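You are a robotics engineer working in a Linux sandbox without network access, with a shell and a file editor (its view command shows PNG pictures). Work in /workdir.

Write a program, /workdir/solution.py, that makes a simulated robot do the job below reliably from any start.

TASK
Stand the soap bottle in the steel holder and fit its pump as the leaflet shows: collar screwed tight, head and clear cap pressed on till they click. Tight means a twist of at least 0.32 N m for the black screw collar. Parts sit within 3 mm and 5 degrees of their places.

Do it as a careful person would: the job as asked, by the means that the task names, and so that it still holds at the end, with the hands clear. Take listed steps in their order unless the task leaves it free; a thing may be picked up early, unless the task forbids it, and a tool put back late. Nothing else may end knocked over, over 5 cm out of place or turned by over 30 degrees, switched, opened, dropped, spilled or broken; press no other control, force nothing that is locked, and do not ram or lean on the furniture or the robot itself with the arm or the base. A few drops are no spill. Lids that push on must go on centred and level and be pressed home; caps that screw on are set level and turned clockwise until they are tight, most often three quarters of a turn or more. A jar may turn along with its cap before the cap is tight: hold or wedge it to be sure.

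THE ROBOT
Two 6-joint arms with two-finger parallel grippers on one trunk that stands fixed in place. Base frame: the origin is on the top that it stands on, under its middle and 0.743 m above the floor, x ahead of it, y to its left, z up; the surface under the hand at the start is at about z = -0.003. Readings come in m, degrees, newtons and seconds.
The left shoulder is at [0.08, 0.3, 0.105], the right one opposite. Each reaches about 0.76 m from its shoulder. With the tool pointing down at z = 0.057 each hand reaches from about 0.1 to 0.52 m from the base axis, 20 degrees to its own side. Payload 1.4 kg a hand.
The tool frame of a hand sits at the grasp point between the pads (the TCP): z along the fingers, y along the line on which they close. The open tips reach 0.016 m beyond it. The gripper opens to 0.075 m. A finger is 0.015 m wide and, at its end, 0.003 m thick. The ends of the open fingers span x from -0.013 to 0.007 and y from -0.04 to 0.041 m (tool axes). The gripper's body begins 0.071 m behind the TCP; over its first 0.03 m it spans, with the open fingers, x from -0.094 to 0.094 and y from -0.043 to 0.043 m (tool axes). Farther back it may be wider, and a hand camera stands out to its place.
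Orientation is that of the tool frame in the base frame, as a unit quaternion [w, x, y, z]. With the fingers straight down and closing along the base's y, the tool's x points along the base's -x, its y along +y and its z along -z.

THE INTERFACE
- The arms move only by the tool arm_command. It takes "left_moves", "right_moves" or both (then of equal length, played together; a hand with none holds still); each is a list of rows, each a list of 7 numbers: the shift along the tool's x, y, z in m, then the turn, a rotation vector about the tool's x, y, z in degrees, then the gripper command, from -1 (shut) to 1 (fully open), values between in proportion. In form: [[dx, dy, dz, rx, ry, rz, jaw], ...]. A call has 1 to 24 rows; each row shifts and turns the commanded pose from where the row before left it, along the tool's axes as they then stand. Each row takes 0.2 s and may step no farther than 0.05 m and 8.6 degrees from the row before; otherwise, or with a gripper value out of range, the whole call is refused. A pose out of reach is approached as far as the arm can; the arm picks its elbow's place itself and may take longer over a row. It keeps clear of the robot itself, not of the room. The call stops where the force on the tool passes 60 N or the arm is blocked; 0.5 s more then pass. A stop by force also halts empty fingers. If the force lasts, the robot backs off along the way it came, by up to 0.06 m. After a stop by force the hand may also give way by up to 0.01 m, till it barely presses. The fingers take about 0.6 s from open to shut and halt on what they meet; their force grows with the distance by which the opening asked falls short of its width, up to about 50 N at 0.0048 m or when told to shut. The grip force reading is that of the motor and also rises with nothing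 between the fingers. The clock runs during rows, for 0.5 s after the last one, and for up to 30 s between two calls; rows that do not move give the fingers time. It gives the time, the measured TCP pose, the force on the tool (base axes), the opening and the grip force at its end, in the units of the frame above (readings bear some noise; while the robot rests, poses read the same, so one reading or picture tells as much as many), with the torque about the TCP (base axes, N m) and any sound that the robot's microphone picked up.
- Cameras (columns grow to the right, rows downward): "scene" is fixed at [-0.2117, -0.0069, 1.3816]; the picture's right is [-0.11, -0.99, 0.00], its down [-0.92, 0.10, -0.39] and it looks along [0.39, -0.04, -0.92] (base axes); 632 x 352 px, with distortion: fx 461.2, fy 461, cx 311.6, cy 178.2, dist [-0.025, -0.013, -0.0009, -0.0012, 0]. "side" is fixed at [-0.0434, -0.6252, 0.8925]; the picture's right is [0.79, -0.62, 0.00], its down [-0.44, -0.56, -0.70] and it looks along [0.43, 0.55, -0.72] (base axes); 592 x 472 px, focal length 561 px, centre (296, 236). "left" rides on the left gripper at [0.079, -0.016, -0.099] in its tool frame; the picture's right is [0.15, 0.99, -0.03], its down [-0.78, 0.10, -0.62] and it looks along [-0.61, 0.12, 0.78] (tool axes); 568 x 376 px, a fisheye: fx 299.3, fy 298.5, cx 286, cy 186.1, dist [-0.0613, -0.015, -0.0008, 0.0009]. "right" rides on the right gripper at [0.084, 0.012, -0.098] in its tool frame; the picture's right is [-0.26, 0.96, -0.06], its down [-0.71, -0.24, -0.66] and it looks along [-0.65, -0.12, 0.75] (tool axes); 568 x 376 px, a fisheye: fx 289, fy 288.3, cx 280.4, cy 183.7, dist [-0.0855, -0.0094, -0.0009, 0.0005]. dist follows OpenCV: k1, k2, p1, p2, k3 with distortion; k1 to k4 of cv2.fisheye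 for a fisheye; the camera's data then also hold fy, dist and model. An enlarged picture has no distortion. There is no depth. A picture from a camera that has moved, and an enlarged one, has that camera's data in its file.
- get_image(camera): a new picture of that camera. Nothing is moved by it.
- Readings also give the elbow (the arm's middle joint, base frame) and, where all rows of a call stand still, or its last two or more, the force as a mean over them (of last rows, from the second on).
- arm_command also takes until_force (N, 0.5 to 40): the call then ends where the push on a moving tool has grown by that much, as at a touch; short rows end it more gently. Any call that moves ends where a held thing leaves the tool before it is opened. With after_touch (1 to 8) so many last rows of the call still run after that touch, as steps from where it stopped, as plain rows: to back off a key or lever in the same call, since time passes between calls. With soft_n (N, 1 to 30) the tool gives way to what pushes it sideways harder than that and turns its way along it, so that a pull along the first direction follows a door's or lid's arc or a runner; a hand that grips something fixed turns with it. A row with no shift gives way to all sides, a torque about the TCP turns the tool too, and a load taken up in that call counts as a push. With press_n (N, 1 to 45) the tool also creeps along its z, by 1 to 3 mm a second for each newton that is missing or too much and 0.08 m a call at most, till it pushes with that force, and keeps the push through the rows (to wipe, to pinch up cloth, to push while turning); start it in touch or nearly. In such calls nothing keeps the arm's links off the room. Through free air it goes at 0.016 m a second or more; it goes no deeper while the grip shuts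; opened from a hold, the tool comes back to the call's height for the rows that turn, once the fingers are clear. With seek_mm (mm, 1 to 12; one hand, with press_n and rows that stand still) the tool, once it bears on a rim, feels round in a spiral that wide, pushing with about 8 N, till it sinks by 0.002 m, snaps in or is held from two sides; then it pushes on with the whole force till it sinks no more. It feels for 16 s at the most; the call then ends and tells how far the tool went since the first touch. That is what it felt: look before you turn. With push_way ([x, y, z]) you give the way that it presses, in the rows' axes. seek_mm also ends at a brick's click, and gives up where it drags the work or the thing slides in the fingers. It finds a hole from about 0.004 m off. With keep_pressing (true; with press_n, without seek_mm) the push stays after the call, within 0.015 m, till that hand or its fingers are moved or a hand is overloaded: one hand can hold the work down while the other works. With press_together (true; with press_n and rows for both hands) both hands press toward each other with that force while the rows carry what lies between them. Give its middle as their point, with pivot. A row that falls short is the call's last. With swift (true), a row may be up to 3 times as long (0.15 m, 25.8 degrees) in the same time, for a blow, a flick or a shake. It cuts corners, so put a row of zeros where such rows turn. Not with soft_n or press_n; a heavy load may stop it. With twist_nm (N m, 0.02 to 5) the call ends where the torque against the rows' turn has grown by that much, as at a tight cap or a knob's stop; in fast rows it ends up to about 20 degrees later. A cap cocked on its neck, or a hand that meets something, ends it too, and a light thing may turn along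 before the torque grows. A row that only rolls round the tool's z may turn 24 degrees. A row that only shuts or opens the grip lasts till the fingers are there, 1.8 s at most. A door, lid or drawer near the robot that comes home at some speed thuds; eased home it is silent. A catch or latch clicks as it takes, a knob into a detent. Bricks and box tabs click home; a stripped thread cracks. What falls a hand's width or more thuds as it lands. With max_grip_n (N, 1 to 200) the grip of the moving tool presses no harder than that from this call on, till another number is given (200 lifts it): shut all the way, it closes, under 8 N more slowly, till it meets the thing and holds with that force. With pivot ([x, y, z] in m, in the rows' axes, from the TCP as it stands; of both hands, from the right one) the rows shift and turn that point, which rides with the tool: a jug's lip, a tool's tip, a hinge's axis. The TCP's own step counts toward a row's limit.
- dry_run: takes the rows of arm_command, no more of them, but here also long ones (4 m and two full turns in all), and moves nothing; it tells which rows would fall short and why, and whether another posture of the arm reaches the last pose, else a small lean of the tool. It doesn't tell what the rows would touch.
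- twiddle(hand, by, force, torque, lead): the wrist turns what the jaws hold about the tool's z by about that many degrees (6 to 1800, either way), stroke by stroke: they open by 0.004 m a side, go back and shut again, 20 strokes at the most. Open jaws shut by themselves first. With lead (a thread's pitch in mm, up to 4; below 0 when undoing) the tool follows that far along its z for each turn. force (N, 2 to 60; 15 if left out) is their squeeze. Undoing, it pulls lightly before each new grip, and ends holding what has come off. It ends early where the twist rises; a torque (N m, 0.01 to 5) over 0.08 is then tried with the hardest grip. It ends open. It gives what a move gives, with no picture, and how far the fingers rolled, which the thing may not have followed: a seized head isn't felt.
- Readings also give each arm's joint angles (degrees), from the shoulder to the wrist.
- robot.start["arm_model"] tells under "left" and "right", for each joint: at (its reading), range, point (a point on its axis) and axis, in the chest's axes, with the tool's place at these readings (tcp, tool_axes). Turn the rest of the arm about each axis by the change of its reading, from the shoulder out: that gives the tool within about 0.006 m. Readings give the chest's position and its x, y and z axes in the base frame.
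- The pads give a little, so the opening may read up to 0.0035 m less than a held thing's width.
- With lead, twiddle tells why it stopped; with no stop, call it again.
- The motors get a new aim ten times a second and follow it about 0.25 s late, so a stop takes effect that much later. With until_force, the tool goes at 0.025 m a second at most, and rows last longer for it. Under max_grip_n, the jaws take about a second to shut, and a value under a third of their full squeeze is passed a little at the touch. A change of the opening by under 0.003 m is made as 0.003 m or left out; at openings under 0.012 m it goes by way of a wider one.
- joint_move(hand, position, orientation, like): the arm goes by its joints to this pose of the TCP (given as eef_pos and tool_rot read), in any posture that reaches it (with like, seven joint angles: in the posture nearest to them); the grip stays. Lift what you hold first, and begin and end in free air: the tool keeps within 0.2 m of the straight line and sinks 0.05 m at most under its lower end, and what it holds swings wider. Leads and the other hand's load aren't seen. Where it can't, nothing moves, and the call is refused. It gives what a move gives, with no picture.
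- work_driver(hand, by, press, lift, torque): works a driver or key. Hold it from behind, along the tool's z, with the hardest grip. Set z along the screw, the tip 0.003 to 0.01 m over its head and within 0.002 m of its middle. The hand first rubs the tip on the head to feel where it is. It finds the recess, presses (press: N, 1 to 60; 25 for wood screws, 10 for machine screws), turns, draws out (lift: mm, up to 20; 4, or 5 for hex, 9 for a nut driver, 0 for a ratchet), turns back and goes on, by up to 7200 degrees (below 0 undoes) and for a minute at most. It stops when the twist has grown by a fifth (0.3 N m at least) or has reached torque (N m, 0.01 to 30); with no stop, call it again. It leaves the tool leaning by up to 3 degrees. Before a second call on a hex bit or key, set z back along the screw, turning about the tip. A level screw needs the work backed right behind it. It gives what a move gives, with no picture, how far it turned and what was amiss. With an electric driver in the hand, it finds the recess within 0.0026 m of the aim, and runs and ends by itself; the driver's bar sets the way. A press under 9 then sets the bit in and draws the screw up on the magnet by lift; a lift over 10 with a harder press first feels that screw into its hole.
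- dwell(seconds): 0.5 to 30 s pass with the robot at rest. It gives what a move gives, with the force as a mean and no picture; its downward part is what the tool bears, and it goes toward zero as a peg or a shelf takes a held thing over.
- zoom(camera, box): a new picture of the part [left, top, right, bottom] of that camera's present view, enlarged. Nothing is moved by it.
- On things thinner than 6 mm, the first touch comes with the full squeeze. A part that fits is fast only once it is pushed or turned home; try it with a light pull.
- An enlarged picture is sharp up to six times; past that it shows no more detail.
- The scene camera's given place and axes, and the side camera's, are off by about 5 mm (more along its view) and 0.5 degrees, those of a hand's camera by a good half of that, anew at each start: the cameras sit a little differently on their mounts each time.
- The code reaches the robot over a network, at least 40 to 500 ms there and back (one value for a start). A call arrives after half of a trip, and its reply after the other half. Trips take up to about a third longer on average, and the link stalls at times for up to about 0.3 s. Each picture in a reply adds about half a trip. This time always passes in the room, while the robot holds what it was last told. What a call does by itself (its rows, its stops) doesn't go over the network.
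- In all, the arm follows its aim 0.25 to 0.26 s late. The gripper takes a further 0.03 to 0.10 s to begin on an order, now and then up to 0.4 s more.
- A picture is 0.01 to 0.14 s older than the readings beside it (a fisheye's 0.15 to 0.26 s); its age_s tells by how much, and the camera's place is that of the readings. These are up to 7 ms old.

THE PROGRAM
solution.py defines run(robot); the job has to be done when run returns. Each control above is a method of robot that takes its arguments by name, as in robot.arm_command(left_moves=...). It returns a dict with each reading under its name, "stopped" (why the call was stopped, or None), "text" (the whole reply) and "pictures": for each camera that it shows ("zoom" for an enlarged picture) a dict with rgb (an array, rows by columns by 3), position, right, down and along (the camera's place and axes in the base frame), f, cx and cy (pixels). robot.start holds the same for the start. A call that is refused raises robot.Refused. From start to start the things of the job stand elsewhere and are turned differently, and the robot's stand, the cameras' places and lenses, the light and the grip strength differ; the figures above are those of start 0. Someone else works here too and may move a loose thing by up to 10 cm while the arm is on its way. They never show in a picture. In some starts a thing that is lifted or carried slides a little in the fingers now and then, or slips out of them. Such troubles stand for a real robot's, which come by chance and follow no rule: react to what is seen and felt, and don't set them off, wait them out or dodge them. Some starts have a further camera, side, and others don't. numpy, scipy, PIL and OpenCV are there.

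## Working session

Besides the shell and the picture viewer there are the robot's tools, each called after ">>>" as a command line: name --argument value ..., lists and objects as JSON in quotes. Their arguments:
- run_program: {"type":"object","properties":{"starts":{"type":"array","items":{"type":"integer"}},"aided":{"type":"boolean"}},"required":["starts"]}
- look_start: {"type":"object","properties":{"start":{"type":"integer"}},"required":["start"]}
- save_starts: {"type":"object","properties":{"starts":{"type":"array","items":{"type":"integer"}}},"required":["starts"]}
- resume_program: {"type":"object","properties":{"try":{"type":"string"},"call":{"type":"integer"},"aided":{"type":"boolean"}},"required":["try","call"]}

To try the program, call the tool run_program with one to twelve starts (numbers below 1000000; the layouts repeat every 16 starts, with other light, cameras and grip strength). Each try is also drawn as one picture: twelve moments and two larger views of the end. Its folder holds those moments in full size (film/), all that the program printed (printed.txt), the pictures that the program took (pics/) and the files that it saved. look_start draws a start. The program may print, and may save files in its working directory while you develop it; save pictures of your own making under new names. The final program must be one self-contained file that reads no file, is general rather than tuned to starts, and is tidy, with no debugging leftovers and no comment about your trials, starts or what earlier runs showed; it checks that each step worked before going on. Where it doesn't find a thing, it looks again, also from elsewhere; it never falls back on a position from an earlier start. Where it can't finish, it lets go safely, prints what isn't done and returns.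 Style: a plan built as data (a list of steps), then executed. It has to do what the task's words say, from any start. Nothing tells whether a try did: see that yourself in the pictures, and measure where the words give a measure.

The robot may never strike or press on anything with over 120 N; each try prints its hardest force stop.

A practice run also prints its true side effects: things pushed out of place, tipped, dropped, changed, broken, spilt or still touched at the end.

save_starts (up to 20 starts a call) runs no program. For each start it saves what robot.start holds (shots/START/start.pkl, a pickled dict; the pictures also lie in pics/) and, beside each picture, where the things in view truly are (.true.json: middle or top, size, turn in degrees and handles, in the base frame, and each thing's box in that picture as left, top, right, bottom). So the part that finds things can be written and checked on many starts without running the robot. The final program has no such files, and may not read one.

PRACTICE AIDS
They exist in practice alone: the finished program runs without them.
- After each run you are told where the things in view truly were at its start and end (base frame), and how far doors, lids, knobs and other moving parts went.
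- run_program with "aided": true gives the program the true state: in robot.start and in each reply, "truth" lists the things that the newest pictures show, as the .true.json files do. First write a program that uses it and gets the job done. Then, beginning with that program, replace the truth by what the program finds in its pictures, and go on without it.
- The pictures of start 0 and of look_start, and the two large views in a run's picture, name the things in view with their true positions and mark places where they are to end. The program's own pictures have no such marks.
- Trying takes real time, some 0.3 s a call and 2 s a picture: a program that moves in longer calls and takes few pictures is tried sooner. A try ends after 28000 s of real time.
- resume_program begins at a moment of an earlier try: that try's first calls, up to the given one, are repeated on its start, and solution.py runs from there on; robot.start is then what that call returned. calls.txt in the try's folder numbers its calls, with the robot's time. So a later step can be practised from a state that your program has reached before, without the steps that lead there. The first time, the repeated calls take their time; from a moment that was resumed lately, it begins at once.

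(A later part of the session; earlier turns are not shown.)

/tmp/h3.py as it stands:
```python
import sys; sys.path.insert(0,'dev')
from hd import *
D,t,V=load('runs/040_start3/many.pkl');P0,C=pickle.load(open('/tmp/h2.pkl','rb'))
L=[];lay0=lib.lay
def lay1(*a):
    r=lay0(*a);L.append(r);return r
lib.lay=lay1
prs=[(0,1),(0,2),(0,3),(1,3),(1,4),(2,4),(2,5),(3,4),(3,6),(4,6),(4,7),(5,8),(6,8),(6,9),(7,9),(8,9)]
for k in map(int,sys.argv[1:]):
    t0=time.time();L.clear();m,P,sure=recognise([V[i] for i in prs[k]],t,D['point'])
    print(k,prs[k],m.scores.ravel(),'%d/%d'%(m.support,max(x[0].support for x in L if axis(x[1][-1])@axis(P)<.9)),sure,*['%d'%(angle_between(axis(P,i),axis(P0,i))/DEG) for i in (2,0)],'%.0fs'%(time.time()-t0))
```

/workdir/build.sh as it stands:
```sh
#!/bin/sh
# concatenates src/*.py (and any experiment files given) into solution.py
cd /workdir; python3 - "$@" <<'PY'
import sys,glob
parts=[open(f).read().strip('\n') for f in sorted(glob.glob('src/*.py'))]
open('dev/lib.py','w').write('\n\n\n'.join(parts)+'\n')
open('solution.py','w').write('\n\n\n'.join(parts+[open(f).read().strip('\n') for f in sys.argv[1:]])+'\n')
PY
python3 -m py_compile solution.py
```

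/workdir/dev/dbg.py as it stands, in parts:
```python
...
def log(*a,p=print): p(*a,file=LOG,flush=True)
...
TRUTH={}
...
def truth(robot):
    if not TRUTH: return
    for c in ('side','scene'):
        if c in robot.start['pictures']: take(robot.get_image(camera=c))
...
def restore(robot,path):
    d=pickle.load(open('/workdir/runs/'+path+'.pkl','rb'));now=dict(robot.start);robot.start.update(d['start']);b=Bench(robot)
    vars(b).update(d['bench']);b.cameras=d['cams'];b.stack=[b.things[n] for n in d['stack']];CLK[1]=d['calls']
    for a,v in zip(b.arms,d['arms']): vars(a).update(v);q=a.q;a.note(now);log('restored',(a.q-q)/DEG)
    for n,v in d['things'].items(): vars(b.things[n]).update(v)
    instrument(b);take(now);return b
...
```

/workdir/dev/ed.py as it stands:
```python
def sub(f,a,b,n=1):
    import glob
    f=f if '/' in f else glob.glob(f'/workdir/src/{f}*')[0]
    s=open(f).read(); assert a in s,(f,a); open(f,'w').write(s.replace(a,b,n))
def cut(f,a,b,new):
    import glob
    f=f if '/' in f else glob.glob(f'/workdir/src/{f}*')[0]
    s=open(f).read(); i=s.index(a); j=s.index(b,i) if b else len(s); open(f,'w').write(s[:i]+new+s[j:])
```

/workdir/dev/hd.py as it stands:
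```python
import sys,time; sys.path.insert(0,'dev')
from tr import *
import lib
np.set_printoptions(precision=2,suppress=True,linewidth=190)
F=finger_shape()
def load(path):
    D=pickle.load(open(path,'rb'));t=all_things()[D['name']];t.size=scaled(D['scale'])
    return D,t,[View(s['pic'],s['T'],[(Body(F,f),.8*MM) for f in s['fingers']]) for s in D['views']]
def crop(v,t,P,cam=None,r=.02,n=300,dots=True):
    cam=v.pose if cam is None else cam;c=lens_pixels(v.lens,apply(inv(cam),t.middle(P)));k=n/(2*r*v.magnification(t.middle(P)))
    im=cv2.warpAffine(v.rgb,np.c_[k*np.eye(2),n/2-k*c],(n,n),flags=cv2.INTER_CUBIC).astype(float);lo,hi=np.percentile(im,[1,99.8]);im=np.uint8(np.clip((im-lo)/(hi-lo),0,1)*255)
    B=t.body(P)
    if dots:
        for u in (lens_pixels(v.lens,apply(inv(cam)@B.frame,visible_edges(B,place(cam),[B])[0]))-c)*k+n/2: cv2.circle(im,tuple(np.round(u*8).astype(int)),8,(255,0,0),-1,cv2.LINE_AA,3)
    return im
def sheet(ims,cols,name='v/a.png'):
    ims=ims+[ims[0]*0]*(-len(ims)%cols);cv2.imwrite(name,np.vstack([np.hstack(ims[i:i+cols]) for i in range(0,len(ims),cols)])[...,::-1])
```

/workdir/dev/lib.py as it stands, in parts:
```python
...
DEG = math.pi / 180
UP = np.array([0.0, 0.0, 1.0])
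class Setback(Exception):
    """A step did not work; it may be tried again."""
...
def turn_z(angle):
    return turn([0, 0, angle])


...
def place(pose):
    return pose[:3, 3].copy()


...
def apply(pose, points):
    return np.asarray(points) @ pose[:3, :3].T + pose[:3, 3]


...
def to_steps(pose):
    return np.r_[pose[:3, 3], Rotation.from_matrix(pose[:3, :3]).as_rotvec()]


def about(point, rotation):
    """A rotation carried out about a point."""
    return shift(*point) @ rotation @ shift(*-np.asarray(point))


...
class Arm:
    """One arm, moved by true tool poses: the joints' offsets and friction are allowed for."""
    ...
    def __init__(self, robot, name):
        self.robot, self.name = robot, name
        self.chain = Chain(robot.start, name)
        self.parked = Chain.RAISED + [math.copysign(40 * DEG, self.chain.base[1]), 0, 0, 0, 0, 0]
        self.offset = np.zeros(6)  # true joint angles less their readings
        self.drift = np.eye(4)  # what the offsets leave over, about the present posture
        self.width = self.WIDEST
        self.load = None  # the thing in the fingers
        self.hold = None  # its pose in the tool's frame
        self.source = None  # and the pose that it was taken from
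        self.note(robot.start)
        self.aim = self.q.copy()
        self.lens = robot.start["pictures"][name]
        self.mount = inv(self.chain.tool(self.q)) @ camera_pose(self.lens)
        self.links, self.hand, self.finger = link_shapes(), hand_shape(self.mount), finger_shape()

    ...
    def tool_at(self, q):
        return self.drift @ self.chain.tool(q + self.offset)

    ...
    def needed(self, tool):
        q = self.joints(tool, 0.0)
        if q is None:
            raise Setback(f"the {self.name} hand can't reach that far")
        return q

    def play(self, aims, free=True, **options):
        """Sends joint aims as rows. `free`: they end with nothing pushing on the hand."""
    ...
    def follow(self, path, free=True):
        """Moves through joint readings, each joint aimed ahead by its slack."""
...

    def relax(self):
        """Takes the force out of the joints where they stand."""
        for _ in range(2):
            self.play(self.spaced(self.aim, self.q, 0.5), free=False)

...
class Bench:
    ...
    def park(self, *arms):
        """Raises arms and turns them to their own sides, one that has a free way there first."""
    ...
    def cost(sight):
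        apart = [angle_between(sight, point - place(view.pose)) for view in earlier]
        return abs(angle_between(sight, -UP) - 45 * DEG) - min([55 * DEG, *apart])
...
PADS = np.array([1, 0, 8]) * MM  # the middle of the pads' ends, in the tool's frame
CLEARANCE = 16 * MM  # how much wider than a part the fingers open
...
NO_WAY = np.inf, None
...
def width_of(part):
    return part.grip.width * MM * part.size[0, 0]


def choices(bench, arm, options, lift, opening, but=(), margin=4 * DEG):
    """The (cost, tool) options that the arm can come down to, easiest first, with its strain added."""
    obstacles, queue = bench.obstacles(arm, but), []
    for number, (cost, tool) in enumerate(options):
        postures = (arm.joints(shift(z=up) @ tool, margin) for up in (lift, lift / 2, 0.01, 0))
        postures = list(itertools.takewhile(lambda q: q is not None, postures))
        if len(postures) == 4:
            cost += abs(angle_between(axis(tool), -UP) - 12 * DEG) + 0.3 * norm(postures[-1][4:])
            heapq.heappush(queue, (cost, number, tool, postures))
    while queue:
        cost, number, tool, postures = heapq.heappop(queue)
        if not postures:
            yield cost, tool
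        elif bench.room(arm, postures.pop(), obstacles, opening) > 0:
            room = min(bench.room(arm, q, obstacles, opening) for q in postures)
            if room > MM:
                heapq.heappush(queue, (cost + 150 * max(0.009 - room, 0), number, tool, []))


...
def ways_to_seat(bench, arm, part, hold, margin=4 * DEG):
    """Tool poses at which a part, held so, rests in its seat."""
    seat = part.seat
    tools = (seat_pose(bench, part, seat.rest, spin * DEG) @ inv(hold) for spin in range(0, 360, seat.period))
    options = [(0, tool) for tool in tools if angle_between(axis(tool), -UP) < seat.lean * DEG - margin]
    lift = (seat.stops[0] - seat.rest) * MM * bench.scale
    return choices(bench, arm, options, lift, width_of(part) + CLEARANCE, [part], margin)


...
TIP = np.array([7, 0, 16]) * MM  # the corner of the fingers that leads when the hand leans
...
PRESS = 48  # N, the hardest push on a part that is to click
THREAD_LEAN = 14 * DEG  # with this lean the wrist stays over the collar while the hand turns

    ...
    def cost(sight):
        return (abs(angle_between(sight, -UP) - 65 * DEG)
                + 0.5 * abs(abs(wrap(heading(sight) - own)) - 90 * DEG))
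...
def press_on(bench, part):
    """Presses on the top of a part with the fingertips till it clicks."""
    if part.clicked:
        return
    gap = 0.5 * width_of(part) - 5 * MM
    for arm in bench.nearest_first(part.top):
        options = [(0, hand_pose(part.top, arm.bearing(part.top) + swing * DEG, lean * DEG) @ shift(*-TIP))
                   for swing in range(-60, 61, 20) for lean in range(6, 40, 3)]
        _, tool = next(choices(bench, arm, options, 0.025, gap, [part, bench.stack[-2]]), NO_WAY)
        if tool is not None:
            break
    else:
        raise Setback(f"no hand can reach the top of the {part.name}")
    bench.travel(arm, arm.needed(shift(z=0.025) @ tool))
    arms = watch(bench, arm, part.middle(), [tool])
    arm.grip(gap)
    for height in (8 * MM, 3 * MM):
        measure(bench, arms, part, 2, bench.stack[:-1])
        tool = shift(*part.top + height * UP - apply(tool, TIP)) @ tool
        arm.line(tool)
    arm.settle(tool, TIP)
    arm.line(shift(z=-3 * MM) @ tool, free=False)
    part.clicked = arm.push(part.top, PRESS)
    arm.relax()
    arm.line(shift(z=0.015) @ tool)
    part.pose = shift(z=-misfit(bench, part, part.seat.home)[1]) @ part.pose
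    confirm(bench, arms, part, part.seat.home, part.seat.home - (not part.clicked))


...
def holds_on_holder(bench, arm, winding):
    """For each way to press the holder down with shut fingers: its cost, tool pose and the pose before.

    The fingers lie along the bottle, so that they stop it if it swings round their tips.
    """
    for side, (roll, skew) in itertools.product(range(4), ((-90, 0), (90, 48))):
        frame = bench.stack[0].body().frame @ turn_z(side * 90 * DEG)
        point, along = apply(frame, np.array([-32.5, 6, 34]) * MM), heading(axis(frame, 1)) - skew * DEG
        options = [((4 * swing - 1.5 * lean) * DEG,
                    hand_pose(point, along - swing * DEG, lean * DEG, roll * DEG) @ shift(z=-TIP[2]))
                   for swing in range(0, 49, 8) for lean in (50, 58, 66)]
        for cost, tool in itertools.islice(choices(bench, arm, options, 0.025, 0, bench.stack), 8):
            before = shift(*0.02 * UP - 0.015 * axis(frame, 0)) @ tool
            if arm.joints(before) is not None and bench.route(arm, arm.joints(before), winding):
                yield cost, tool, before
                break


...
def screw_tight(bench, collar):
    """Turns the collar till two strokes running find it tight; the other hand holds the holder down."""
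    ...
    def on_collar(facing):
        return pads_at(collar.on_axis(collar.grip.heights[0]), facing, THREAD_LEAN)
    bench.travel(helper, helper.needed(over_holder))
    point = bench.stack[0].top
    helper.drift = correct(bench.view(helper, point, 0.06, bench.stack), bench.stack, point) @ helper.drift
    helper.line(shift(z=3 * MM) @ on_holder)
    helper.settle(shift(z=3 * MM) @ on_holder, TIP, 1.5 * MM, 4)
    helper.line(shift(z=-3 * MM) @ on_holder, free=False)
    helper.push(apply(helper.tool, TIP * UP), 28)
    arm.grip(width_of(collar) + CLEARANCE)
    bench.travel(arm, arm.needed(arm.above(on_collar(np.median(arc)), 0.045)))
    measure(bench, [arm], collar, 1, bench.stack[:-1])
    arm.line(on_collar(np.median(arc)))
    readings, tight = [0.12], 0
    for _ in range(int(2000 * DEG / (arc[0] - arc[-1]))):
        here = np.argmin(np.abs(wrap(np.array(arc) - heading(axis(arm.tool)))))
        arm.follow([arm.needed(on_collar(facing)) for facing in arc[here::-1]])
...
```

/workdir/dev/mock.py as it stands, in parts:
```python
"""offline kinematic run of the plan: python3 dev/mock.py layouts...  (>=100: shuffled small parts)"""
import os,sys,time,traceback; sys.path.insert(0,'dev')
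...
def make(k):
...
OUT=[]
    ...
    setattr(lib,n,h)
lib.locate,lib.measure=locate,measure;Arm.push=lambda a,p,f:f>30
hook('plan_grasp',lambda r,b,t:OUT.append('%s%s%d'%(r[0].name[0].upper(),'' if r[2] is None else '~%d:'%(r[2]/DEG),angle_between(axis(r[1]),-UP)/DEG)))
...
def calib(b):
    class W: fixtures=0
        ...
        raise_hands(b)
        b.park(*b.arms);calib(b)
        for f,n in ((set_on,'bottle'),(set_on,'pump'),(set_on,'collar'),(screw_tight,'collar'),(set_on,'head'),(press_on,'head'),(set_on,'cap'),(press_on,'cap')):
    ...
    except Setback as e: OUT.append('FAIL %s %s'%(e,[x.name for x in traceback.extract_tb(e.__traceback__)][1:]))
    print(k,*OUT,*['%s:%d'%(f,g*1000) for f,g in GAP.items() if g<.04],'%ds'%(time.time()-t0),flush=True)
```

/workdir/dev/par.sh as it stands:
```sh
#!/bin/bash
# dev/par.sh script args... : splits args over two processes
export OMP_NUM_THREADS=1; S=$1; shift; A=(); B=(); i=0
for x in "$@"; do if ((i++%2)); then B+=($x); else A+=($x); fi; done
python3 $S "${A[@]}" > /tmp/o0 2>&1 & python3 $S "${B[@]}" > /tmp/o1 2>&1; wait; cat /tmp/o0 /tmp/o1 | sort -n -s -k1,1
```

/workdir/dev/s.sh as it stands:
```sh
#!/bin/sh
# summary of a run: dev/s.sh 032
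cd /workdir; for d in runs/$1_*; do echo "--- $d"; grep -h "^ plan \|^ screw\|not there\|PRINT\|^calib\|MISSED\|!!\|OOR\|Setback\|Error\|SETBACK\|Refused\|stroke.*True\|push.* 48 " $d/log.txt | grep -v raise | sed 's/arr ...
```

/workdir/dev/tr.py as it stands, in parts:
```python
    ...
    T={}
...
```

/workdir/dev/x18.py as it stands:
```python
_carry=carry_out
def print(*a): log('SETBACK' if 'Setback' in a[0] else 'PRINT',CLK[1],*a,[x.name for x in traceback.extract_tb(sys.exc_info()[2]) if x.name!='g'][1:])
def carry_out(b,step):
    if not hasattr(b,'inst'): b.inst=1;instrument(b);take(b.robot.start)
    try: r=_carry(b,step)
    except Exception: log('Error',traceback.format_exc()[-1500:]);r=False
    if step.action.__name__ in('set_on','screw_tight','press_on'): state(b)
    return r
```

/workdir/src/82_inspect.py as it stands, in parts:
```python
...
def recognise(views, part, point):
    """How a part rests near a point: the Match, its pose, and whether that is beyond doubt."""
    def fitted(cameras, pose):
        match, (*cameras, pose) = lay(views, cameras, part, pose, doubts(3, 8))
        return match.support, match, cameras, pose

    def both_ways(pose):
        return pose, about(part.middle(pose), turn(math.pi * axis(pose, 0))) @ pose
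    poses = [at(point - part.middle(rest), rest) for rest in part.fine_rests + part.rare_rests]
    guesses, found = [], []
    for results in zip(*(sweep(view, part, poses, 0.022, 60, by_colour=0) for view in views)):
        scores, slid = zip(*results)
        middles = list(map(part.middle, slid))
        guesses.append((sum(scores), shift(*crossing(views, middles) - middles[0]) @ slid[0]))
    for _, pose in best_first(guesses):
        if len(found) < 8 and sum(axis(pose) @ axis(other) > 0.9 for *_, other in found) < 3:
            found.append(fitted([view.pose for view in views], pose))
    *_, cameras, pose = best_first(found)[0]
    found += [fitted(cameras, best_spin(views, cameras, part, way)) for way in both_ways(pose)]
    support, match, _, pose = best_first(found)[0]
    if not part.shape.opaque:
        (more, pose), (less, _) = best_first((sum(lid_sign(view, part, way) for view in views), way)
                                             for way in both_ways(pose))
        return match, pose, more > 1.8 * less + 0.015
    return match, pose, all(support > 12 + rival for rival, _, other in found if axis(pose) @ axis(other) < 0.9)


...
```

```bash
cd /workdir && sed -i 's/for rival, _, other in found/for rival, *_, other in found/' src/82_inspect.py && ./build.sh && dev/par.sh /tmp/h3.py $(seq 0 15) 2>&1 | tail -20; dev/par.sh /tmp/r.py 0 1 2>&1 | tail -20 | cut -c1-200
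```

```text
0 (0, 1) [0.8  0.82] 215/163 True 0 1 2s
1 (0, 2) [0.78 0.77] 200/160 True 0 0 2s
2 (0, 3) [0.79 0.78] 205/160 True 0 0 2s
3 (1, 3) [0.81 0.78] 210/159 True 0 0 2s
4 (1, 4) [0.81 0.69] 196/147 True 0 0 2s
5 (2, 4) [0.76 0.68] 185/145 True 0 0 2s
6 (2, 5) [0.77 0.78] 206/159 True 0 0 2s
7 (3, 4) [0.78 0.69] 192/144 True 0 0 2s
8 (3, 6) [0.77 0.79] 210/154 True 0 0 2s
9 (4, 6) [0.68 0.78] 197/143 True 0 0 2s
10 (4, 7) [0.68 0.8 ] 203/147 True 0 0 2s
11 (5, 8) [0.78 0.82] 230/164 True 0 0 2s
12 (6, 8) [0.79 0.82] 231/164 True 0 0 2s
13 (6, 9) [0.79 0.8 ] 225/160 True 0 0 2s
14 (7, 9) [0.8 0.8] 231/168 True 0 0 2s
15 (8, 9) [0.83 0.8 ] 239/167 True 0 1 2s
16 | bot 0.66 133/51  t0/0 e4 1s | col 0.68 119/77  t0/0 e2 1s | hea 0.75 174/134  t0/0 e4 2s | cap 0.59 107/-39  t89/90 e2 1s
17 | bot 0.65 126/47  t0/0 e10 1s | col 0.69 121/37  t1/0 e9 1s | hea 0.78 191/150  t0/0 e9 2s | cap 0.54 91/-31  t90/90 e9 1s
18 | bot 0.62 119/39  t0/0 e3 1s | col 0.71 128/33  t13/14 e3 1s | hea 0.84 193/160  t0/0 e7 2s | cap 0.58 106/-20  t89/90 e2 1s
19 | bot 0.68 136/31  t0/0 e8 1s | col 0.68 117/24  t1/0 e7 1s | hea 0.75 190/144  t90/90 e7 2s | cap 0.61 115/-49  t91/90 e9 1s
20 | bot 0.66 127/34  t0/0 e9 1s | col 0.73 132/51  t1/0 e5 1s | hea 0.81 194/157  t0/0 e5 2s | cap 0.44 53/0 UNSURE t84/90 e8 1s
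21 | bot 0.64 125/37  t0/0 e12 1s | col 0.69 121/44  t1/0 e14 1s | hea 0.81 194/154  t0/0 e12 2s | cap 0.53 85/-29  t90/90 e14 1s
22 | bot 0.67 113/23  t0/0 e8 1s | col 0.69 121/41  t1/0 e4 1s | hea 0.82 202/158  t0/0 e3 2s | cap 0.61 115/-54  t89/90 e6 1s
23 | bot 0.66 132/53  t0/0 e2 1s | col 0.71 127/54  t0/0 e3 1s | hea 0.79 197/142  t0/0 e4 2s | cap 0.51 77/-22  t90/90 e1 1s
24 | bot 0.65 130/37  t0/0 e10 1s | col 0.68 116/42  t0/0 e8 1s | cap 0.60 105/-20  t88/90 e8 1s
25 | bot 0.63 91/40  t0/0 e4 1s | hea 0.76 172/129  t0/0 e6 2s | cap 0.52 81/-42  t88/90 e1 1s
29 | bot 0.60 111/32  t0/0 e3 1s | col 0.70 124/52  t0/0 e4 1s | hea 0.82 186/156  t0/0 e5 2s | cap 0.55 95/-39  t91/90 e5 1s
30 | bot 0.60 110/37  t11/12 e5 1s | col 0.58 89/37  t2/0 e16 1s | hea 0.80 191/149  t0/0 e17 2s | cap 0.55 94/-45  t90/90 e16 1s
31 | bot 0.64 125/32  t0/0 e7 1s | col 0.67 114/61  t0/0 e4 1s | hea 0.80 206/159  t0/0 e6 2s | cap 0.62 119/-37 UNSURE t89/90 e4 1s
46 | bot 0.61 110/45  t9/10 e6 1s | col 0.68 119/32  t0/0 e16 1s | hea 0.81 191/150  t0/0 e19 2s | cap 0.54 92/-27 UNSURE t90/90 e16 1s
```

```bash
cd /workdir && sed -i 's/support > 12 + rival/support > 20 + rival/' src/82_inspect.py && ./build.sh dev/dbg.py dev/x18.py
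```

```text
(no output)
```

>>> run_program --starts '[35,40]' --aided true

```text
start 35: the program ran to its end; ended at 1445 s after 1019 calls; force stops 0; side effects: none; picture: runs/041_start35/film.png
truly, at the start (base frame, m): steel holder middle [0.347, -0.025, 0.01], turned -172.0 degrees; hand soap bottle middle [0.398, 0.126, 0.054], turned -74.0 degrees; foaming pump middle [0.379, 0.215, 0.074], turned -2.0 degrees; black screw collar middle [0.324, -0.324, 0.014], turned -112.0 degrees; white pump head middle [0.384, -0.231, 0.004], turned 2.0 degrees; clear cap middle [0.188, -0.305, 0.012], turned 0.0 degrees; pump leaflet middle [0.533, -0.291, 0.135], turned -95.0 degrees; bottle board middle [0.336, 0.181, 0.048], turned -89.0 degrees; cap board middle [0.31, -0.314, -0.002], turned -89.0 degrees
truly, at the end (base frame, m): steel holder middle [0.343, -0.023, 0.01], turned 177.0 degrees; hand soap bottle middle [0.343, -0.024, 0.057], turned 177.0 degrees; foaming pump middle [0.343, -0.024, 0.081], turned -51.0 degrees; black screw collar middle [0.343, -0.024, 0.11], turned 4.0 degrees; white pump head middle [0.343, -0.022, 0.149], turned 177.0 degrees; clear cap middle [0.343, -0.024, 0.14], turned -128.0 degrees; cap board middle [0.311, -0.314, -0.002], turned -90.0 degrees; bottle board middle [0.337, 0.181, 0.048], turned -89.0 degrees; pump leaflet middle [0.533, -0.291, 0.135], turned -95.0 degrees

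start 40: the program ran to its end; ended at 771 s after 520 calls; force stops 0; side effects: none; picture: runs/041_start40/film.png
truly, at the start (base frame, m): steel holder middle [0.264, -0.043, 0.007], turned 123.0 degrees; hand soap bottle middle [0.246, 0.171, 0.05], turned -15.0 degrees; foaming pump middle [0.301, 0.216, 0.07], turned 29.0 degrees; black screw collar middle [0.311, -0.26, 0.011], turned 169.0 degrees; white pump head middle [0.157, -0.246, 0.002], turned -84.0 degrees; clear cap middle [0.259, -0.226, 0.017], turned 63.0 degrees; pump leaflet middle [0.501, -0.293, 0.116], turned -87.0 degrees; bottle board middle [0.281, 0.166, 0.044], turned -60.0 degrees; cap board middle [0.261, -0.212, -0.005], turned -86.0 degrees
truly, at the end (base frame, m): steel holder middle [0.264, -0.043, 0.007], turned 123.0 degrees; hand soap bottle middle [0.264, -0.044, 0.053], turned 33.0 degrees; foaming pump middle [0.264, -0.044, 0.077], turned -4.0 degrees; black screw collar middle [0.264, -0.044, 0.112], turned -152.0 degrees; white pump head middle [0.157, -0.246, 0.002], turned -84.0 degrees; clear cap middle [0.256, -0.224, 0.017], turned 152.0 degrees; cap board middle [0.261, -0.212, -0.005], turned -86.0 degrees; bottle board middle [0.281, 0.166, 0.044], turned -60.0 degrees; pump leaflet middle [0.501, -0.293, 0.116], turned -87.0 degrees
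```

```bash
cd /workdir && dev/s.sh 041 220
```

```text
--- runs/041_start35
calib 15 [0.8 0.69 0.53] [0.66 0.72 0.69] least 0.428063162248038
 not there cap 109
 plan bottle left direct q [-27 21 0 56 7 -41] lean 11
 plan pump left direct q [-16 -8 24 41 0 -1] lean 29
 plan collar right direct q [-5 -4 42 33 -2 4] lean 16
 screw left arc 66 helper [ 71 25 38 -20 -55 -50]
 stroke 684 True 44 44 51 52 55 55 68 F [-0.2 -2.4 -1.6]
 stroke 696 True 61 F [-1.7 0.8 0 ]
 plan head right LAYOVER 0 q [ 32 34 7 63 -26 -55] lean 29
 plan head right direct q [ -3 -3 39 49 17 -79] lean 17
 !! [1139.6, 813] None snap
 push 813 48 click F [-2.1 -1.2 16.1]
 plan cap right LAYOVER 90 q [-23 7 41 62 -11 -24] lean 24
 plan cap right direct q [-33 10 38 57 25 54] lean 29
 !! [1428.5, 1010] None snap
 push 1010 48 click F [-1.8 -2.9 10.8]
PRINT 1019 The bottle stands in its holder with pump, collar, head and cap fitted []
TRUE holder[343 -23 10] y177 t0 bottle[ 0 -1 47] y177 t0 pump[ 0 -1 71] y-51 t0 collar[ 0 -1 100] y4 t0 head[ 0 1 139] y177 t1 cap[ 0 -1 130] y-128 t0
--- runs/041_start40
calib 15 [0.78 0.77 0.77] [0.6 0.78 0.6 ] least 0.3933418123675916
 plan bottle left direct q [-33 -7 34 62 -14 74] lean 12
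 plan pump left direct q [-18 -20 35 48 -1 -1] lean 30
 plan collar right direct q [10 -1 39 39 1 -4] lean 11
 screw right arc 180 helper [-40 15 66 -53 -17 -82]
 !! [438.1, 322] stopped in row 3 (left hand): the arm was blocked (hand on something outside); the commanded pose is now the measured one None
SETBACK 322 Setback in the step 'screw the collar tight': the left arm stopped: stopped in row 3 (left hand): the arm was blocked (hand on something outside); the commanded pose is now the measured one ['screw_tight', 'p
 screw right arc 180 helper [-40 15 65 -53 -18 -82]
 !! [494.0, 358] stopped in row 3 (left hand): the arm was blocked (hand on something outside); the commanded pose is now the measured one None
SETBACK 358 Setback in the step 'screw the collar tight': the left arm stopped: stopped in row 3 (left hand): the arm was blocked (hand on something outside); the commanded pose is now the measured one ['screw_tight', 'p
 screw right arc 180 helper [-40 15 65 -53 -18 -82]
 !! [558.2, 395] stopped in row 3 (left hand): the arm was blocked (hand on something outside); the commanded pose is now the measured one None
SETBACK 395 Setback in the step 'screw the collar tight': the left arm stopped: stopped in row 3 (left hand): the arm was blocked (hand on something outside); the commanded pose is now the measured one ['screw_tight', 'p
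 screw right arc 180 helper [-40 15 65 -53 -18 -81]
 !! [619.9, 429] stopped in row 3 (left hand): the arm was blocked (hand on something outside); the commanded pose is now the measured one None
SETBACK 429 Setback in the step 'screw the collar tight': the left arm stopped: stopped in row 3 (left hand): the arm was blocked (hand on something outside); the commanded pose is now the measured one ['screw_tight', 'p
 screw right arc 180 helper [-40 15 65 -53 -18 -82]
 !! [684.0, 466] stopped in row 3 (left hand): the arm was blocked (hand on something outside); the commanded pose is now the measured one None
SETBACK 466 Setback in the step 'screw the collar tight': the left arm stopped: stopped in row 3 (left hand): the arm was blocked (hand on something outside); the commanded pose is now the measured one ['screw_tight', 'p
 screw right arc 180 helper [-40 15 65 -53 -18 -81]
 !! [747.4, 504] stopped in row 3 (left hand): the arm was blocked (hand on something outside); the commanded pose is now the measured one None
SETBACK 504 Setback in the step 'screw the collar tight': the left arm stopped: stopped in row 3 (left hand): the arm was blocked (hand on something outside); the commanded pose is now the measured one ['screw_tight', 'p
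PRINT 520 Not done: screw the collar tight; see how the holder stands now; set the head on the pump; press the head till it clicks; set the clear cap on the collar; press the clear cap till it clicks []
TRUE holder[264 -43 7] y123 t0 bottle[ 0 -1 46] y33 t0 pump[ 0 -1 70] y-4 t0 collar[ 0 -1 105] y-152 t0 head[-107 -203 -5] y-84 t71 cap[ -8 -181 10] y152 t90
```

```bash
cd /workdir && sed -n '312,324p' runs/041_start40/calls.txt | cut -c1-330; grep SETBACK runs/041_start40/log.txt | head -1 | cut -c180-; grep "push.* 28" runs/03[5-9]*/log.txt runs/041*/log.txt | cut -c1-100; grep -h "^ screw" runs/03[5-9]*/log.txt; grep stroke runs/041_start35/log.txt | cut -c1-120 | tail -22
```

```text
312 427.6 s arm_command
313 428.4 s arm_command
314 428.4 s zoom
315 430.0 s arm_command
316 430.8 s arm_command
317 432.0 s arm_command
318 433.2 s arm_command
319 434.4 s arm_command
320 435.6 s arm_command
321 436.8 s arm_command
322 438.1 s arm_command
323 438.9 s arm_command
324 439.7 s arm_command
s now the measured one. ['screw_tight', 'push', 'play']
runs/035_start3/log.txt:  push 284 28  F [-1.1 -2.3 32.7]
runs/036_start3/log.txt:  push 589 28  F [-0.9 -0.3 30.7]
runs/038_start21/log.txt:  push 366 28  F [-1.9  5.4 30.9]
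runs/039_start21/log.txt:  push 403 28  F [-1.5  1.5 33.3]
runs/039_start3/log.txt:  push 360 28  F [-1.1  0.3 31.2]
runs/041_start35/log.txt:  push 390 28  F [-2.   3.1 30.9]
 screw left arc 66 helper [ 72.  25.  38. -21. -55. -50.]
 screw left arc 66 helper [ 72.  25.  38. -21. -55. -50.]
 screw left arc 168 helper [ 22.   9.  61. -19.  56.  43.]
 screw left arc 156 helper [ 22.   9.  61. -20.  56.  44.]
 screw left arc 72 helper [ 72.  24.  39. -21. -55. -50.]
  stroke 412 False 11 9 14 10 12 11 12 4 F [-8.7  8.6 -1.4]
  stroke 429 False 11 10 8 11 15 14 12 11 F [ 0.9 -0.5 -0.5]
  stroke 448 False 11 12 13 16 11 12 13 14 F [-9.4  9.2 -5.5]
  stroke 465 False 13 12 11 10 12 11 13 11 F [-4.3  4.5 -0.4]
  stroke 482 False 15 13 7 11 11 16 17 9 F [-5.6  6.  -4.2]
  stroke 499 False 13 18 16 16 12 7 15 11 F [-5.2  6.7 -0.4]
  stroke 514 False 13 16 13 19 13 8 15 11 F [-3.9  1.7 -0.6]
  stroke 532 False 7 7 7 11 6 11 11 F [-3.   2.4  0.1]
  stroke 546 False 17 12 15 12 14 10 15 9 F [ 0.3  0.1 -1.2]
  stroke 565 False 17 11 12 12 12 15 14 15 F [ 1.1 -1.2  0.2]
  stroke 584 False 14 14 15 14 18 14 14 10 F [-6.2  4.3 -5.4]
  stroke 599 False 10 16 12 16 14 15 16 14 F [-8.4  9.9 -6.8]
  stroke 615 False 18 12 13 16 10 18 16 15 F [-0.3 -1.2 -1. ]
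  stroke 632 False 13 15 13 12 15 5 13 11 F [-4.6  3.9 -0.9]
  stroke 651 False 11 13 15 7 14 11 13 13 F [-1.7  1.3 -1.8]
  stroke 666 False 19 7 13 14 13 12 17 44 F [-6.1  5.5 -5.8]
  stroke 684 True 44 44 51 52 55 55 68 F [-0.2 -2.4 -1.6]
  stroke 696 True 61 F [-1.7  0.8  0. ]
```

```bash
cd /workdir && ls runs/041_start40/state*; cat > dev/x20.py <<'E'
import glob
def run(robot):
    b=restore(robot,'041_start40/state%d'%CALL);collar=b.things['collar']
    def push(self, point, force):
        start, local = self.q, apply(inv(self.tool), point)
        levers = [(point - apply(self.tool_at(start + nudge), local))[2] / 1e-5 for nudge in 1e-5 * np.eye(6)]
        log('levers',np.array(levers))
        for asked in [5,10,15,20,22,23,24,25,26,27,28,29,30,32,34,36]:
            aim=start + asked * np.divide(levers, self.STIFFNESS)
            d=to_steps(inv(self.tool)@self.tool_at(aim))
            log(asked,'lag',(aim-self.q)/DEG,'d %.0f %.1f'%(norm(d[:3])*1e3,norm(d[3:])/DEG))
            self.play([aim,aim],free=False);log('    F',self.force,(apply(self.tool,local)-point)*1e3)
        raise Setback('end')
    Arm.push=push
    try: screw_tight(b,collar)
    except Exception as e: log(e)
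E
grep "== screw" runs/041_start40/log.txt | head -1
```

```text
runs/041_start40/state126.pkl
runs/041_start40/state194.pkl
runs/041_start40/state249.pkl
runs/041_start40/state308.pkl
runs/041_start40/state341.pkl
runs/041_start40/state380.pkl
runs/041_start40/state416.pkl
runs/041_start40/state451.pkl
runs/041_start40/state487.pkl
== screw_tight collar [416.1, 308] cpu 85
```

```bash
cd /workdir && sed -i 's/^import glob/CALL=308/' dev/x20.py && ./build.sh dev/dbg.py dev/x20.py
```

```text
(no output)
```

>>> resume_program --try "041_start40" --call 308 --aided true

```text
start 40: the program ran to its end; ended at 441 s after 17 calls; force stops 0; side effects: pump holder is still touched; picture: runs/042_start40/film.png
truly, at the start (base frame, m): steel holder middle [0.264, -0.043, 0.007], turned 123.0 degrees; hand soap bottle middle [0.246, 0.171, 0.05], turned -15.0 degrees; foaming pump middle [0.301, 0.216, 0.07], turned 29.0 degrees; black screw collar middle [0.311, -0.26, 0.011], turned 169.0 degrees; white pump head middle [0.157, -0.246, 0.002], turned -84.0 degrees; clear cap middle [0.259, -0.226, 0.017], turned 63.0 degrees; pump leaflet middle [0.501, -0.293, 0.116], turned -87.0 degrees; bottle board middle [0.281, 0.166, 0.044], turned -60.0 degrees; cap board middle [0.261, -0.212, -0.005], turned -86.0 degrees
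truly, at the end (base frame, m): steel holder middle [0.264, -0.043, 0.007], turned 123.0 degrees; hand soap bottle middle [0.264, -0.044, 0.053], turned 33.0 degrees; foaming pump middle [0.264, -0.044, 0.077], turned -4.0 degrees; black screw collar middle [0.264, -0.044, 0.112], turned -152.0 degrees; white pump head middle [0.157, -0.246, 0.002], turned -84.0 degrees; clear cap middle [0.256, -0.224, 0.017], turned 152.0 degrees; cap board middle [0.261, -0.212, -0.005], turned -86.0 degrees; bottle board middle [0.281, 0.166, 0.044], turned -60.0 degrees; pump leaflet middle [0.501, -0.293, 0.116], turned -87.0 degrees
```

```bash
cd /workdir && cat runs/042_start40/log.txt | cut -c1-150
```

```text
restored [ 0.5   0.12 -0.16  0.09 -0.4   0.22]
restored [ 0.03  0.04 -0.12  0.09 -0.06  0.12]
== screw_tight collar [0, 308] cpu 0
 screw right arc 180 helper [-40.  15.  66. -53. -17. -82.]
levers [0.   0.39 0.31 0.22 0.04 0.04]
5 lag [0.   1.39 1.12 6.2  1.03 1.16] d 42 8.6
    F [0.6 1.2 4.7] [-0.21  0.94 -1.53]
10 lag [-0.01  2.81  2.14 12.11  1.9   2.23] d 83 16.8
    F [-0.2  1.2 10.4] [-0.49  2.19 -4.42]
15 lag [ 0.02  4.08  3.15 18.03  2.62  3.14] d 122 24.9
    F [-0.5  1.5 14.7] [-1.84  4.65 -8.27]
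20 lag [-0.09  5.51  4.   23.59  3.62  3.87] d 159 32.7
    F [ 2.2  0.1 17.4] [ -1.84   6.64 -13.63]
22 lag [-0.1   5.63  4.39 25.61  3.56  4.14] d 170 35.2
    F [ 0.9  0.9 18.3] [ -1.36   7.19 -14.03]
23 lag [-0.1   5.92  4.56 26.84  3.52  4.47] d 178 36.8
    F [ 0.3  0.8 20.5] [ -1.12   7.51 -14.59]
24 lag [-0.13  6.21  4.82 27.87  3.66  4.69] d 186 38.4
   !! [440.8, 325] stopped in row 2 (left hand): the arm was blocked (hand on something outside); the commanded pose is now the measured one None
the left arm stopped: stopped in row 2 (left hand): the arm was blocked (hand on something outside); the commanded pose is now the measured one
```

```bash
cd /workdir && cat > /tmp/p.py <<'E'
import sys; sys.path.insert(0,'dev')
import mock
from mock import *
np.set_printoptions(precision=2,suppress=True)
b=make(3);a=b.arms[1];a.offset*=0
for q,F in (([72,25,38,-21,-55,-50],36.4),([22,9,61,-19,56,43],36.4),([-40,15,66,-53,-17,-82],24),([-40,15,66,-53,-17,-82],23)):
    q=np.array(q)*DEG;p=apply(a.tool_at(q),TIP*UP);lv=np.array([(p-apply(a.tool_at(q+n),TIP*UP))[2]/1e-5 for n in 1e-5*np.eye(6)]);aim=q+F*lv/a.STIFFNESS
    d=to_steps(inv(a.tool_at(q))@a.tool_at(aim));print(lv,(aim-q)/DEG,norm(d[:3]),norm(d[3:])/DEG,place(a.tool_at(aim)))
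E
python3 /tmp/p.py; grep -h "push.* 48" runs/03*/log.txt runs/041*/log.txt; grep -l "blocked" runs/*/log.txt
```

```text
[0.   0.37 0.26 0.09 0.11 0.04] [ 0.    9.63  6.72 19.45 23.54  8.46] 0.18286846453612896 38.33451109077947 [ 0.25 -0.06 -0.11]
[ 0.    0.25  0.21  0.07 -0.13 -0.04] [  0.     6.56   5.48  14.61 -27.22  -8.26] 0.14266859176607075 34.69971864181245 [ 0.2  -0.13 -0.09]
[0.   0.37 0.3  0.21 0.04 0.04] [ 0.    6.38  5.2  28.21  6.13  5.41] 0.18921603229928624 39.29120656941062 [ 0.2  -0.51 -0.11]
[0.   0.37 0.3  0.21 0.04 0.04] [ 0.    6.11  4.99 27.03  5.88  5.18] 0.18156445659709172 37.64544905419915 [ 0.2  -0.52 -0.11]
  push 510 48 click F [ 1.9  2.5 37. ]
  push 631 48 click F [ 0.6  0.1 16.6]
  push 643 48 click F [-1.9 -1.2 35.6]
  push 772 48 click F [ 2.3  1.6 20.3]
  push 809 48 click F [ 0.9 -1.4 11.1]
  push 935 48 click F [ 0.   1.  35.8]
  push 813 48 click F [-2.1 -1.2 16.1]
  push 1010 48 click F [-1.8 -2.9 10.8]
runs/041_start40/log.txt
runs/042_start40/log.txt
```

```bash
cd /workdir && grep "== screw" runs/039_start21/log.txt | head -1; N=$(grep "== screw" runs/039_start21/log.txt | head -1 | sed 's/.*, \([0-9]*\)\].*/\1/'); sed -i "s/^CALL=.*/CALL=$N/; s/041_start40/039_start21/; s/for asked in \[.*\]:/for asked in [8,16,24,30,34,36,38,39,40,41,42,44,46,48,50,52,55]:/" dev/x20.py && ./build.sh dev/dbg.py dev/x20.py; echo $N
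```

```text
== screw_tight collar [535.8, 385] cpu 89
385
```

>>> resume_program --try "039_start21" --call 385 --aided true

```text
start 21: the program ran to its end; ended at 560 s after 18 calls; force stops 0; side effects: pump holder is still touched; picture: runs/043_start21/film.png
truly, at the start (base frame, m): steel holder middle [0.269, -0.022, 0.01], turned -45.0 degrees; hand soap bottle middle [0.317, 0.114, 0.055], turned 4.0 degrees; foaming pump middle [0.371, 0.209, 0.075], turned -115.0 degrees; black screw collar middle [0.221, -0.213, 0.015], turned -38.0 degrees; white pump head middle [0.294, -0.299, 0.012], turned 9.0 degrees; clear cap middle [0.317, -0.22, 0.021], turned -17.0 degrees; pump leaflet middle [0.509, -0.394, 0.131], turned -82.0 degrees; bottle board middle [0.325, 0.178, 0.049], turned -93.0 degrees; cap board middle [0.271, -0.274, -0.002], turned -100.0 degrees
truly, at the end (base frame, m): steel holder middle [0.269, -0.022, 0.01], turned -45.0 degrees; hand soap bottle middle [0.269, -0.023, 0.058], turned -45.0 degrees; foaming pump middle [0.27, -0.024, 0.083], turned -140.0 degrees; black screw collar middle [0.269, -0.023, 0.118], turned 7.0 degrees; white pump head middle [0.294, -0.299, 0.012], turned 9.0 degrees; clear cap middle [0.316, -0.224, 0.02], turned -106.0 degrees; cap board middle [0.271, -0.274, -0.002], turned -100.0 degrees; bottle board middle [0.324, 0.178, 0.049], turned -93.0 degrees
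```

```bash
cd /workdir && cat runs/043_start21/log.txt | cut -c1-110
```

```text
restored [-0.22  0.    0.02 -0.04  0.29 -0.22]
restored [0.05 0.04 0.06 0.07 0.04 0.02]
== screw_tight collar [0, 385] cpu 0
 screw left arc 156 helper [24.  5. 56. -3. 49. 40.]
levers [ 0.    0.27  0.25  0.08 -0.13 -0.04]
8 lag [ 0.01  1.54  1.41  3.58 -5.74 -1.71] d 34 7.9
    F [1.3 0.7 5.4] [-0.14 -0.59 -3.23]
16 lag [ -0.15   2.83   2.85   6.86 -10.78  -3.21] d 66 15.1
    F [-2.3 -0.7 14.5] [-0.22 -1.6  -4.27]
24 lag [ -0.1    4.45   4.27   9.97 -16.2   -4.72] d 99 22.8
    F [-0.3  1.  19.5] [-2.53 -3.56 -8.6 ]
30 lag [ -0.03   5.18   5.03  12.3  -20.24  -5.99] d 121 28.0
    F [ 1.2 -0.2 23.5] [ -2.53  -4.27 -10.78]
34 lag [ -0.03   5.68   5.81  13.81 -22.79  -6.65] d 137 31.6
    F [ 3.3 -1.2 26.3] [ -2.28  -4.66 -11.31]
36 lag [ -0.15   6.38   6.    14.68 -23.62  -7.18] d 145 33.3
    F [ 1.3  1.6 29. ] [ -2.12  -5.27 -11.53]
38 lag [ -0.07   6.86   6.29  15.49 -24.95  -7.47] d 153 35.2
    F [ 0.   1.4 32.7] [ -2.18  -5.27 -11.84]
39 lag [ -0.15   7.14   6.41  15.96 -25.44  -7.72] d 157 36.2
   !! [560.3, 403] stopped in row 2 (right hand): the arm was blocked (hand on something outside); the command
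the right arm stopped: stopped in row 2 (right hand): the arm was blocked (hand on something outside); the com
```

```bash
cd /workdir && python3 - <<'E'
import sys; sys.path.insert(0,'dev')
from ed import *
cut('55','    def push(self','    def relax','''    def give(self, q, point):
        """How far each joint trails its aim for each newton with which a point of the hand bears down."""
        local = apply(inv(self.tool_at(q)), point)
        drops = [point[2] - apply(self.tool_at(q + nudge), local)[2] for nudge in 1e-5 * np.eye(6)]
        return np.divide(drops, 1e-5 * self.STIFFNESS)

    def strength(self, q, point):
        """The hardest push that may be asked there."""
        return self.strain / np.abs(self.give(q, point)).max()

    def push(self, point, force):
        """Bears down on a point, more and more, up to about a force or till something clicks."""
        start, give = self.q, self.give(self.q, point)
        most = min(1.3 * force, self.strength(start, point))
        for asked in np.linspace(0, most, int(most / 5) + 2)[1:]:
            try:
                self.play([start + (asked - less) * give for less in (2.5, 0, 0)], free=False)
            except Setback:
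                self.strain *= 0.9
                raise
            if self.clicked or self.force[2] > force + 4:
                break
        return self.clicked

''')
sub('55',"        self.width = self.WIDEST\n","        self.strain = 23 * DEG  # how far a joint may trail before the arm counts as blocked\n        self.width = self.WIDEST\n")
sub('85','''def choices(bench, arm, options, lift, opening, but=(), margin=4 * DEG):
    """The (cost, tool) options that the arm can come down to, easiest first, with its strain added."""''','''def choices(bench, arm, options, lift, opening, but=(), margin=4 * DEG, push=0):
    """The (cost, tool) options that the arm can come down to, easiest first.

    Awkward postures, tight places and lack of strength for a push add to the cost.
    """''')
sub('85','''0.3 * norm(postures[-1][4:])
''','''0.3 * norm(postures[-1][4:])
            if push > 10:
                cost += 8 * max(1 - arm.strength(postures[-1], apply(tool, PADS)) / (1.25 * push), 0)
''')
sub('85','width_of(part) + CLEARANCE, [part], margin)','width_of(part) + CLEARANCE, [part], margin, seat.push)')
sub('88','[part, bench.stack[-2]]), NO_WAY)','[part, bench.stack[-2]], push=PRESS), NO_WAY)')
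sub('88','0.025, 0, bench.stack), 8)','0.025, 0, bench.stack, push=HOLD), 8)')
sub('88','TIP * UP), 28)','TIP * UP), HOLD)')
sub('88','THREAD_LEAN = ','HOLD = 28  # N, the push that keeps the holder from turning\nTHREAD_LEAN = ')
sub('88','[-32.5, 6, 34]','[-32.5, 22, 34]')
sub('dev/mock.py','Arm.push=lambda a,p,f:f>30','Arm.push=lambda a,p,f:(f>20 and OUT.append("F%d"%(.83*a.strength(a.q,p)))) or (f>30 and not a.load)')
sub('dev/mock.py','b.park(*b.arms);calib(b)','b.park(*b.arms);"CAL" in os.environ and calib(b)')
sub('dev/mock.py','if g<.04]','if g<-.01]')
E
./build.sh; time dev/par.sh dev/mock.py $(seq 0 15) 2>&1 | cut -c1-200
```

```text
0 |bot L11 |pum L29 |col R18 |sc R78 w0 l66 F28 |hea R18 F84 |pr F84 |cap R~90:27 (0) R29 |pr F84 24s
1 |bot L18 |pum L36 |col R18 |sc R60 w80 l49 F23 |hea R18 F77 |pr F77 |cap R20 |pr F77 31s
2 |bot L12 |pum L29 |col R18 |sc L42 w72 l49 F26 |hea R18 F67 |pr F67 |cap R~90:15 (0) R29 |pr F67 31s
3 |bot L11 |pum L29 |col R18 |sc R72 w0 l66 F28 |hea R~0:29 (9) R17 F70 |pr F70 |cap R29 |pr F70 27s
4 |bot L11 |pum L29 |col R12 |sc R78 w80 l49 F24 |hea R11 F102 |pr F101 |cap R29 |pr F102 46s
5 |bot L11 |pum L29 |col R11 |sc R42 w32 l50 F28 |hea R11 F81 |pr F81 |cap R~90:9 (0) R24 |pr F81 27s
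6 |bot L18 |pum L36 |col R18 |sc FAIL the hands can't get at the collar and the holder together ['screw_tight', 'h', 'plan_screwing'] 25s
7 |bot L29 |pum L42 |col R12 |sc R78 w48 l66 F28 |hea R18 F82 |pr F82 |cap R~90:15 (0) R29 |pr F82 32s
8 |bot L11 |pum L24 |col R12 |sc L156 w6 l49 F25 |hea (narrow) R~90:8 (0) R~0:29 (11) R11 F86 |pr F86 |cap R15 |pr F86 29s
9 |bot L18 |pum L36 |col (narrow) R17 |sc R66 w48 l49 F27 |hea R17 F35 |pr F100 |cap R26 |pr F100 29s
10 |bot L12 |pum L24 |col R12 |sc R66 w0 l66 F26 |hea R12 F82 |pr F82 |cap R29 |pr F82 24s
11 |bot L18 |pum L36 |col R18 |sc R78 w0 l66 F25 |hea R18 F81 |pr F81 |cap R~90:8 (0) R29 |pr F81 28s
12 |bot L11 |pum L24 |col R24 |sc L60 w80 l50 F27 |hea R24 F56 |pr F78 |cap R~90:20 (0) R29 |pr F78 30s
13 |bot L11 |pum L24 |col R30 |sc R180 w40 l58 F29 |hea R18 F76 |pr F78 |cap R39 |pr F78 22s
14 |bot (narrow) L24 |pum R42 |col R18 |sc R60 w40 l58 F15 |hea R18 F71 |pr F71 |cap R~90:2 (0) R29 |pr F71 24s
15 |bot L11 |pum L36 MONO |col R11 |sc R60 w40 l49 F29 |hea R11 F104 |pr F105 |cap R29 |pr F105 22s
real	3m58.172s
user	7m38.957s
sys	0m0.294s
```

```bash
cd /workdir && cat > dev/x21.py <<'E'
HOLD=11
def run(robot):
    b=restore(robot,'035_start3/state573');collar=b.things['collar']
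    def rel():
        truth(b.robot);y={n:TRUTH[n]['yaw'] for n in ('holder','bottle','pump','collar')}
        return 'h%d b%d c%d'%(y['holder'],y['bottle']-y['holder'],(y['collar']-y['bottle'])%360)
    def stroke2(arm,centre,angle,r):
        start=arm.tool;log('stroke',rel())
        for k in range(1,22):
            arm.follow([arm.needed(about(centre,turn_z(-(k-1+s)*2*DEG))@start) for s in (.5,1)],free=False)
            log(k*2,'Tz %.2f'%arm.torque[2],rel())
            if abs(arm.torque[2])>.8: break
        raise Setback('end')
    globals()['stroke']=stroke2
    try: screw_tight(b,collar)
    except Exception as e: log(e)
E
./build.sh dev/dbg.py dev/x21.py
```

```text
(no output)
```

>>> resume_program --try "035_start3" --call 573 --aided true

```text
start 3: the program ran to its end; ended at 766 s after 89 calls; force stops 0; side effects: pump holder is still touched; pump collar is still touched; pump bottle is still touched; picture: runs/044_start3/film.png
truly, at the start (base frame, m): steel holder middle [0.347, -0.025, 0.01], turned -172.0 degrees; hand soap bottle middle [0.398, 0.126, 0.054], turned -74.0 degrees; foaming pump middle [0.379, 0.215, 0.074], turned -2.0 degrees; black screw collar middle [0.324, -0.324, 0.014], turned -112.0 degrees; white pump head middle [0.385, -0.228, 0.004], turned 2.0 degrees; clear cap middle [0.188, -0.305, 0.012], turned 0.0 degrees; pump leaflet middle [0.533, -0.291, 0.135], turned -95.0 degrees; bottle board middle [0.336, 0.181, 0.048], turned -89.0 degrees; cap board middle [0.31, -0.314, -0.002], turned -89.0 degrees
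truly, at the end (base frame, m): steel holder middle [0.334, -0.031, 0.01], turned 140.0 degrees; hand soap bottle middle [0.334, -0.031, 0.057], turned 138.0 degrees; foaming pump middle [0.335, -0.031, 0.082], turned -97.0 degrees; black screw collar middle [0.335, -0.03, 0.11], turned -41.0 degrees; white pump head middle [0.385, -0.228, 0.004], turned 2.0 degrees; clear cap middle [0.188, -0.305, 0.012], turned 0.0 degrees; bottle board middle [0.336, 0.181, 0.048], turned -89.0 degrees; cap board middle [0.31, -0.314, -0.002], turned -89.0 degrees; pump leaflet middle [0.533, -0.291, 0.135], turned -95.0 degrees
```

```bash
cd /workdir && cat runs/044_start3/log.txt | cut -c1-110
```

```text
restored [-0.12 -0.05  0.17 -0.17 -0.01  0.04]
restored [ 0.31  0.03 -0.05  0.11 -0.31  0.13]
== screw_tight collar [0, 573] cpu 0
 screw right arc 180 helper [-77.  44.  -3.  56.  65. -10.]
  push 584 11  F [ 0.2  0.5 12.7]
  meas 589 collar #1 sc [0.61] [0.76] side 0.6 z -13.2 tilt 0.3 spin 0.0 P105.88 hold [11.   1.6 52.9]
  meas 592 collar #2 sc [0.58] [0.74] side 1.6 z -12.8 tilt 0.5 spin 0.0 P105.96 hold [-2.3 -1.6  7.7]
  gripped 36.5
stroke h175 b0 c183
2 Tz 0.06 h175 b-2 c184
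4 Tz 0.26 h175 b-2 c183
6 Tz 0.25 h173 b-2 c183
8 Tz 0.28 h172 b-3 c183
10 Tz 0.26 h170 b-3 c183
12 Tz 0.31 h167 b-2 c183
14 Tz 0.31 h166 b-2 c182
16 Tz 0.32 h164 b-2 c182
18 Tz 0.28 h162 b-2 c182
20 Tz 0.31 h160 b-2 c182
22 Tz 0.31 h159 b-3 c182
24 Tz 0.40 h156 b-2 c182
26 Tz 0.31 h154 b-2 c182
28 Tz 0.35 h152 b-2 c182
30 Tz 0.43 h150 b-1 c181
32 Tz 0.32 h149 b-2 c181
34 Tz 0.30 h147 b-2 c181
36 Tz 0.29 h145 b-2 c181
38 Tz 0.43 h144 b-2 c181
40 Tz 0.44 h142 b-2 c181
42 Tz 0.42 h140 b-2 c181
end
```

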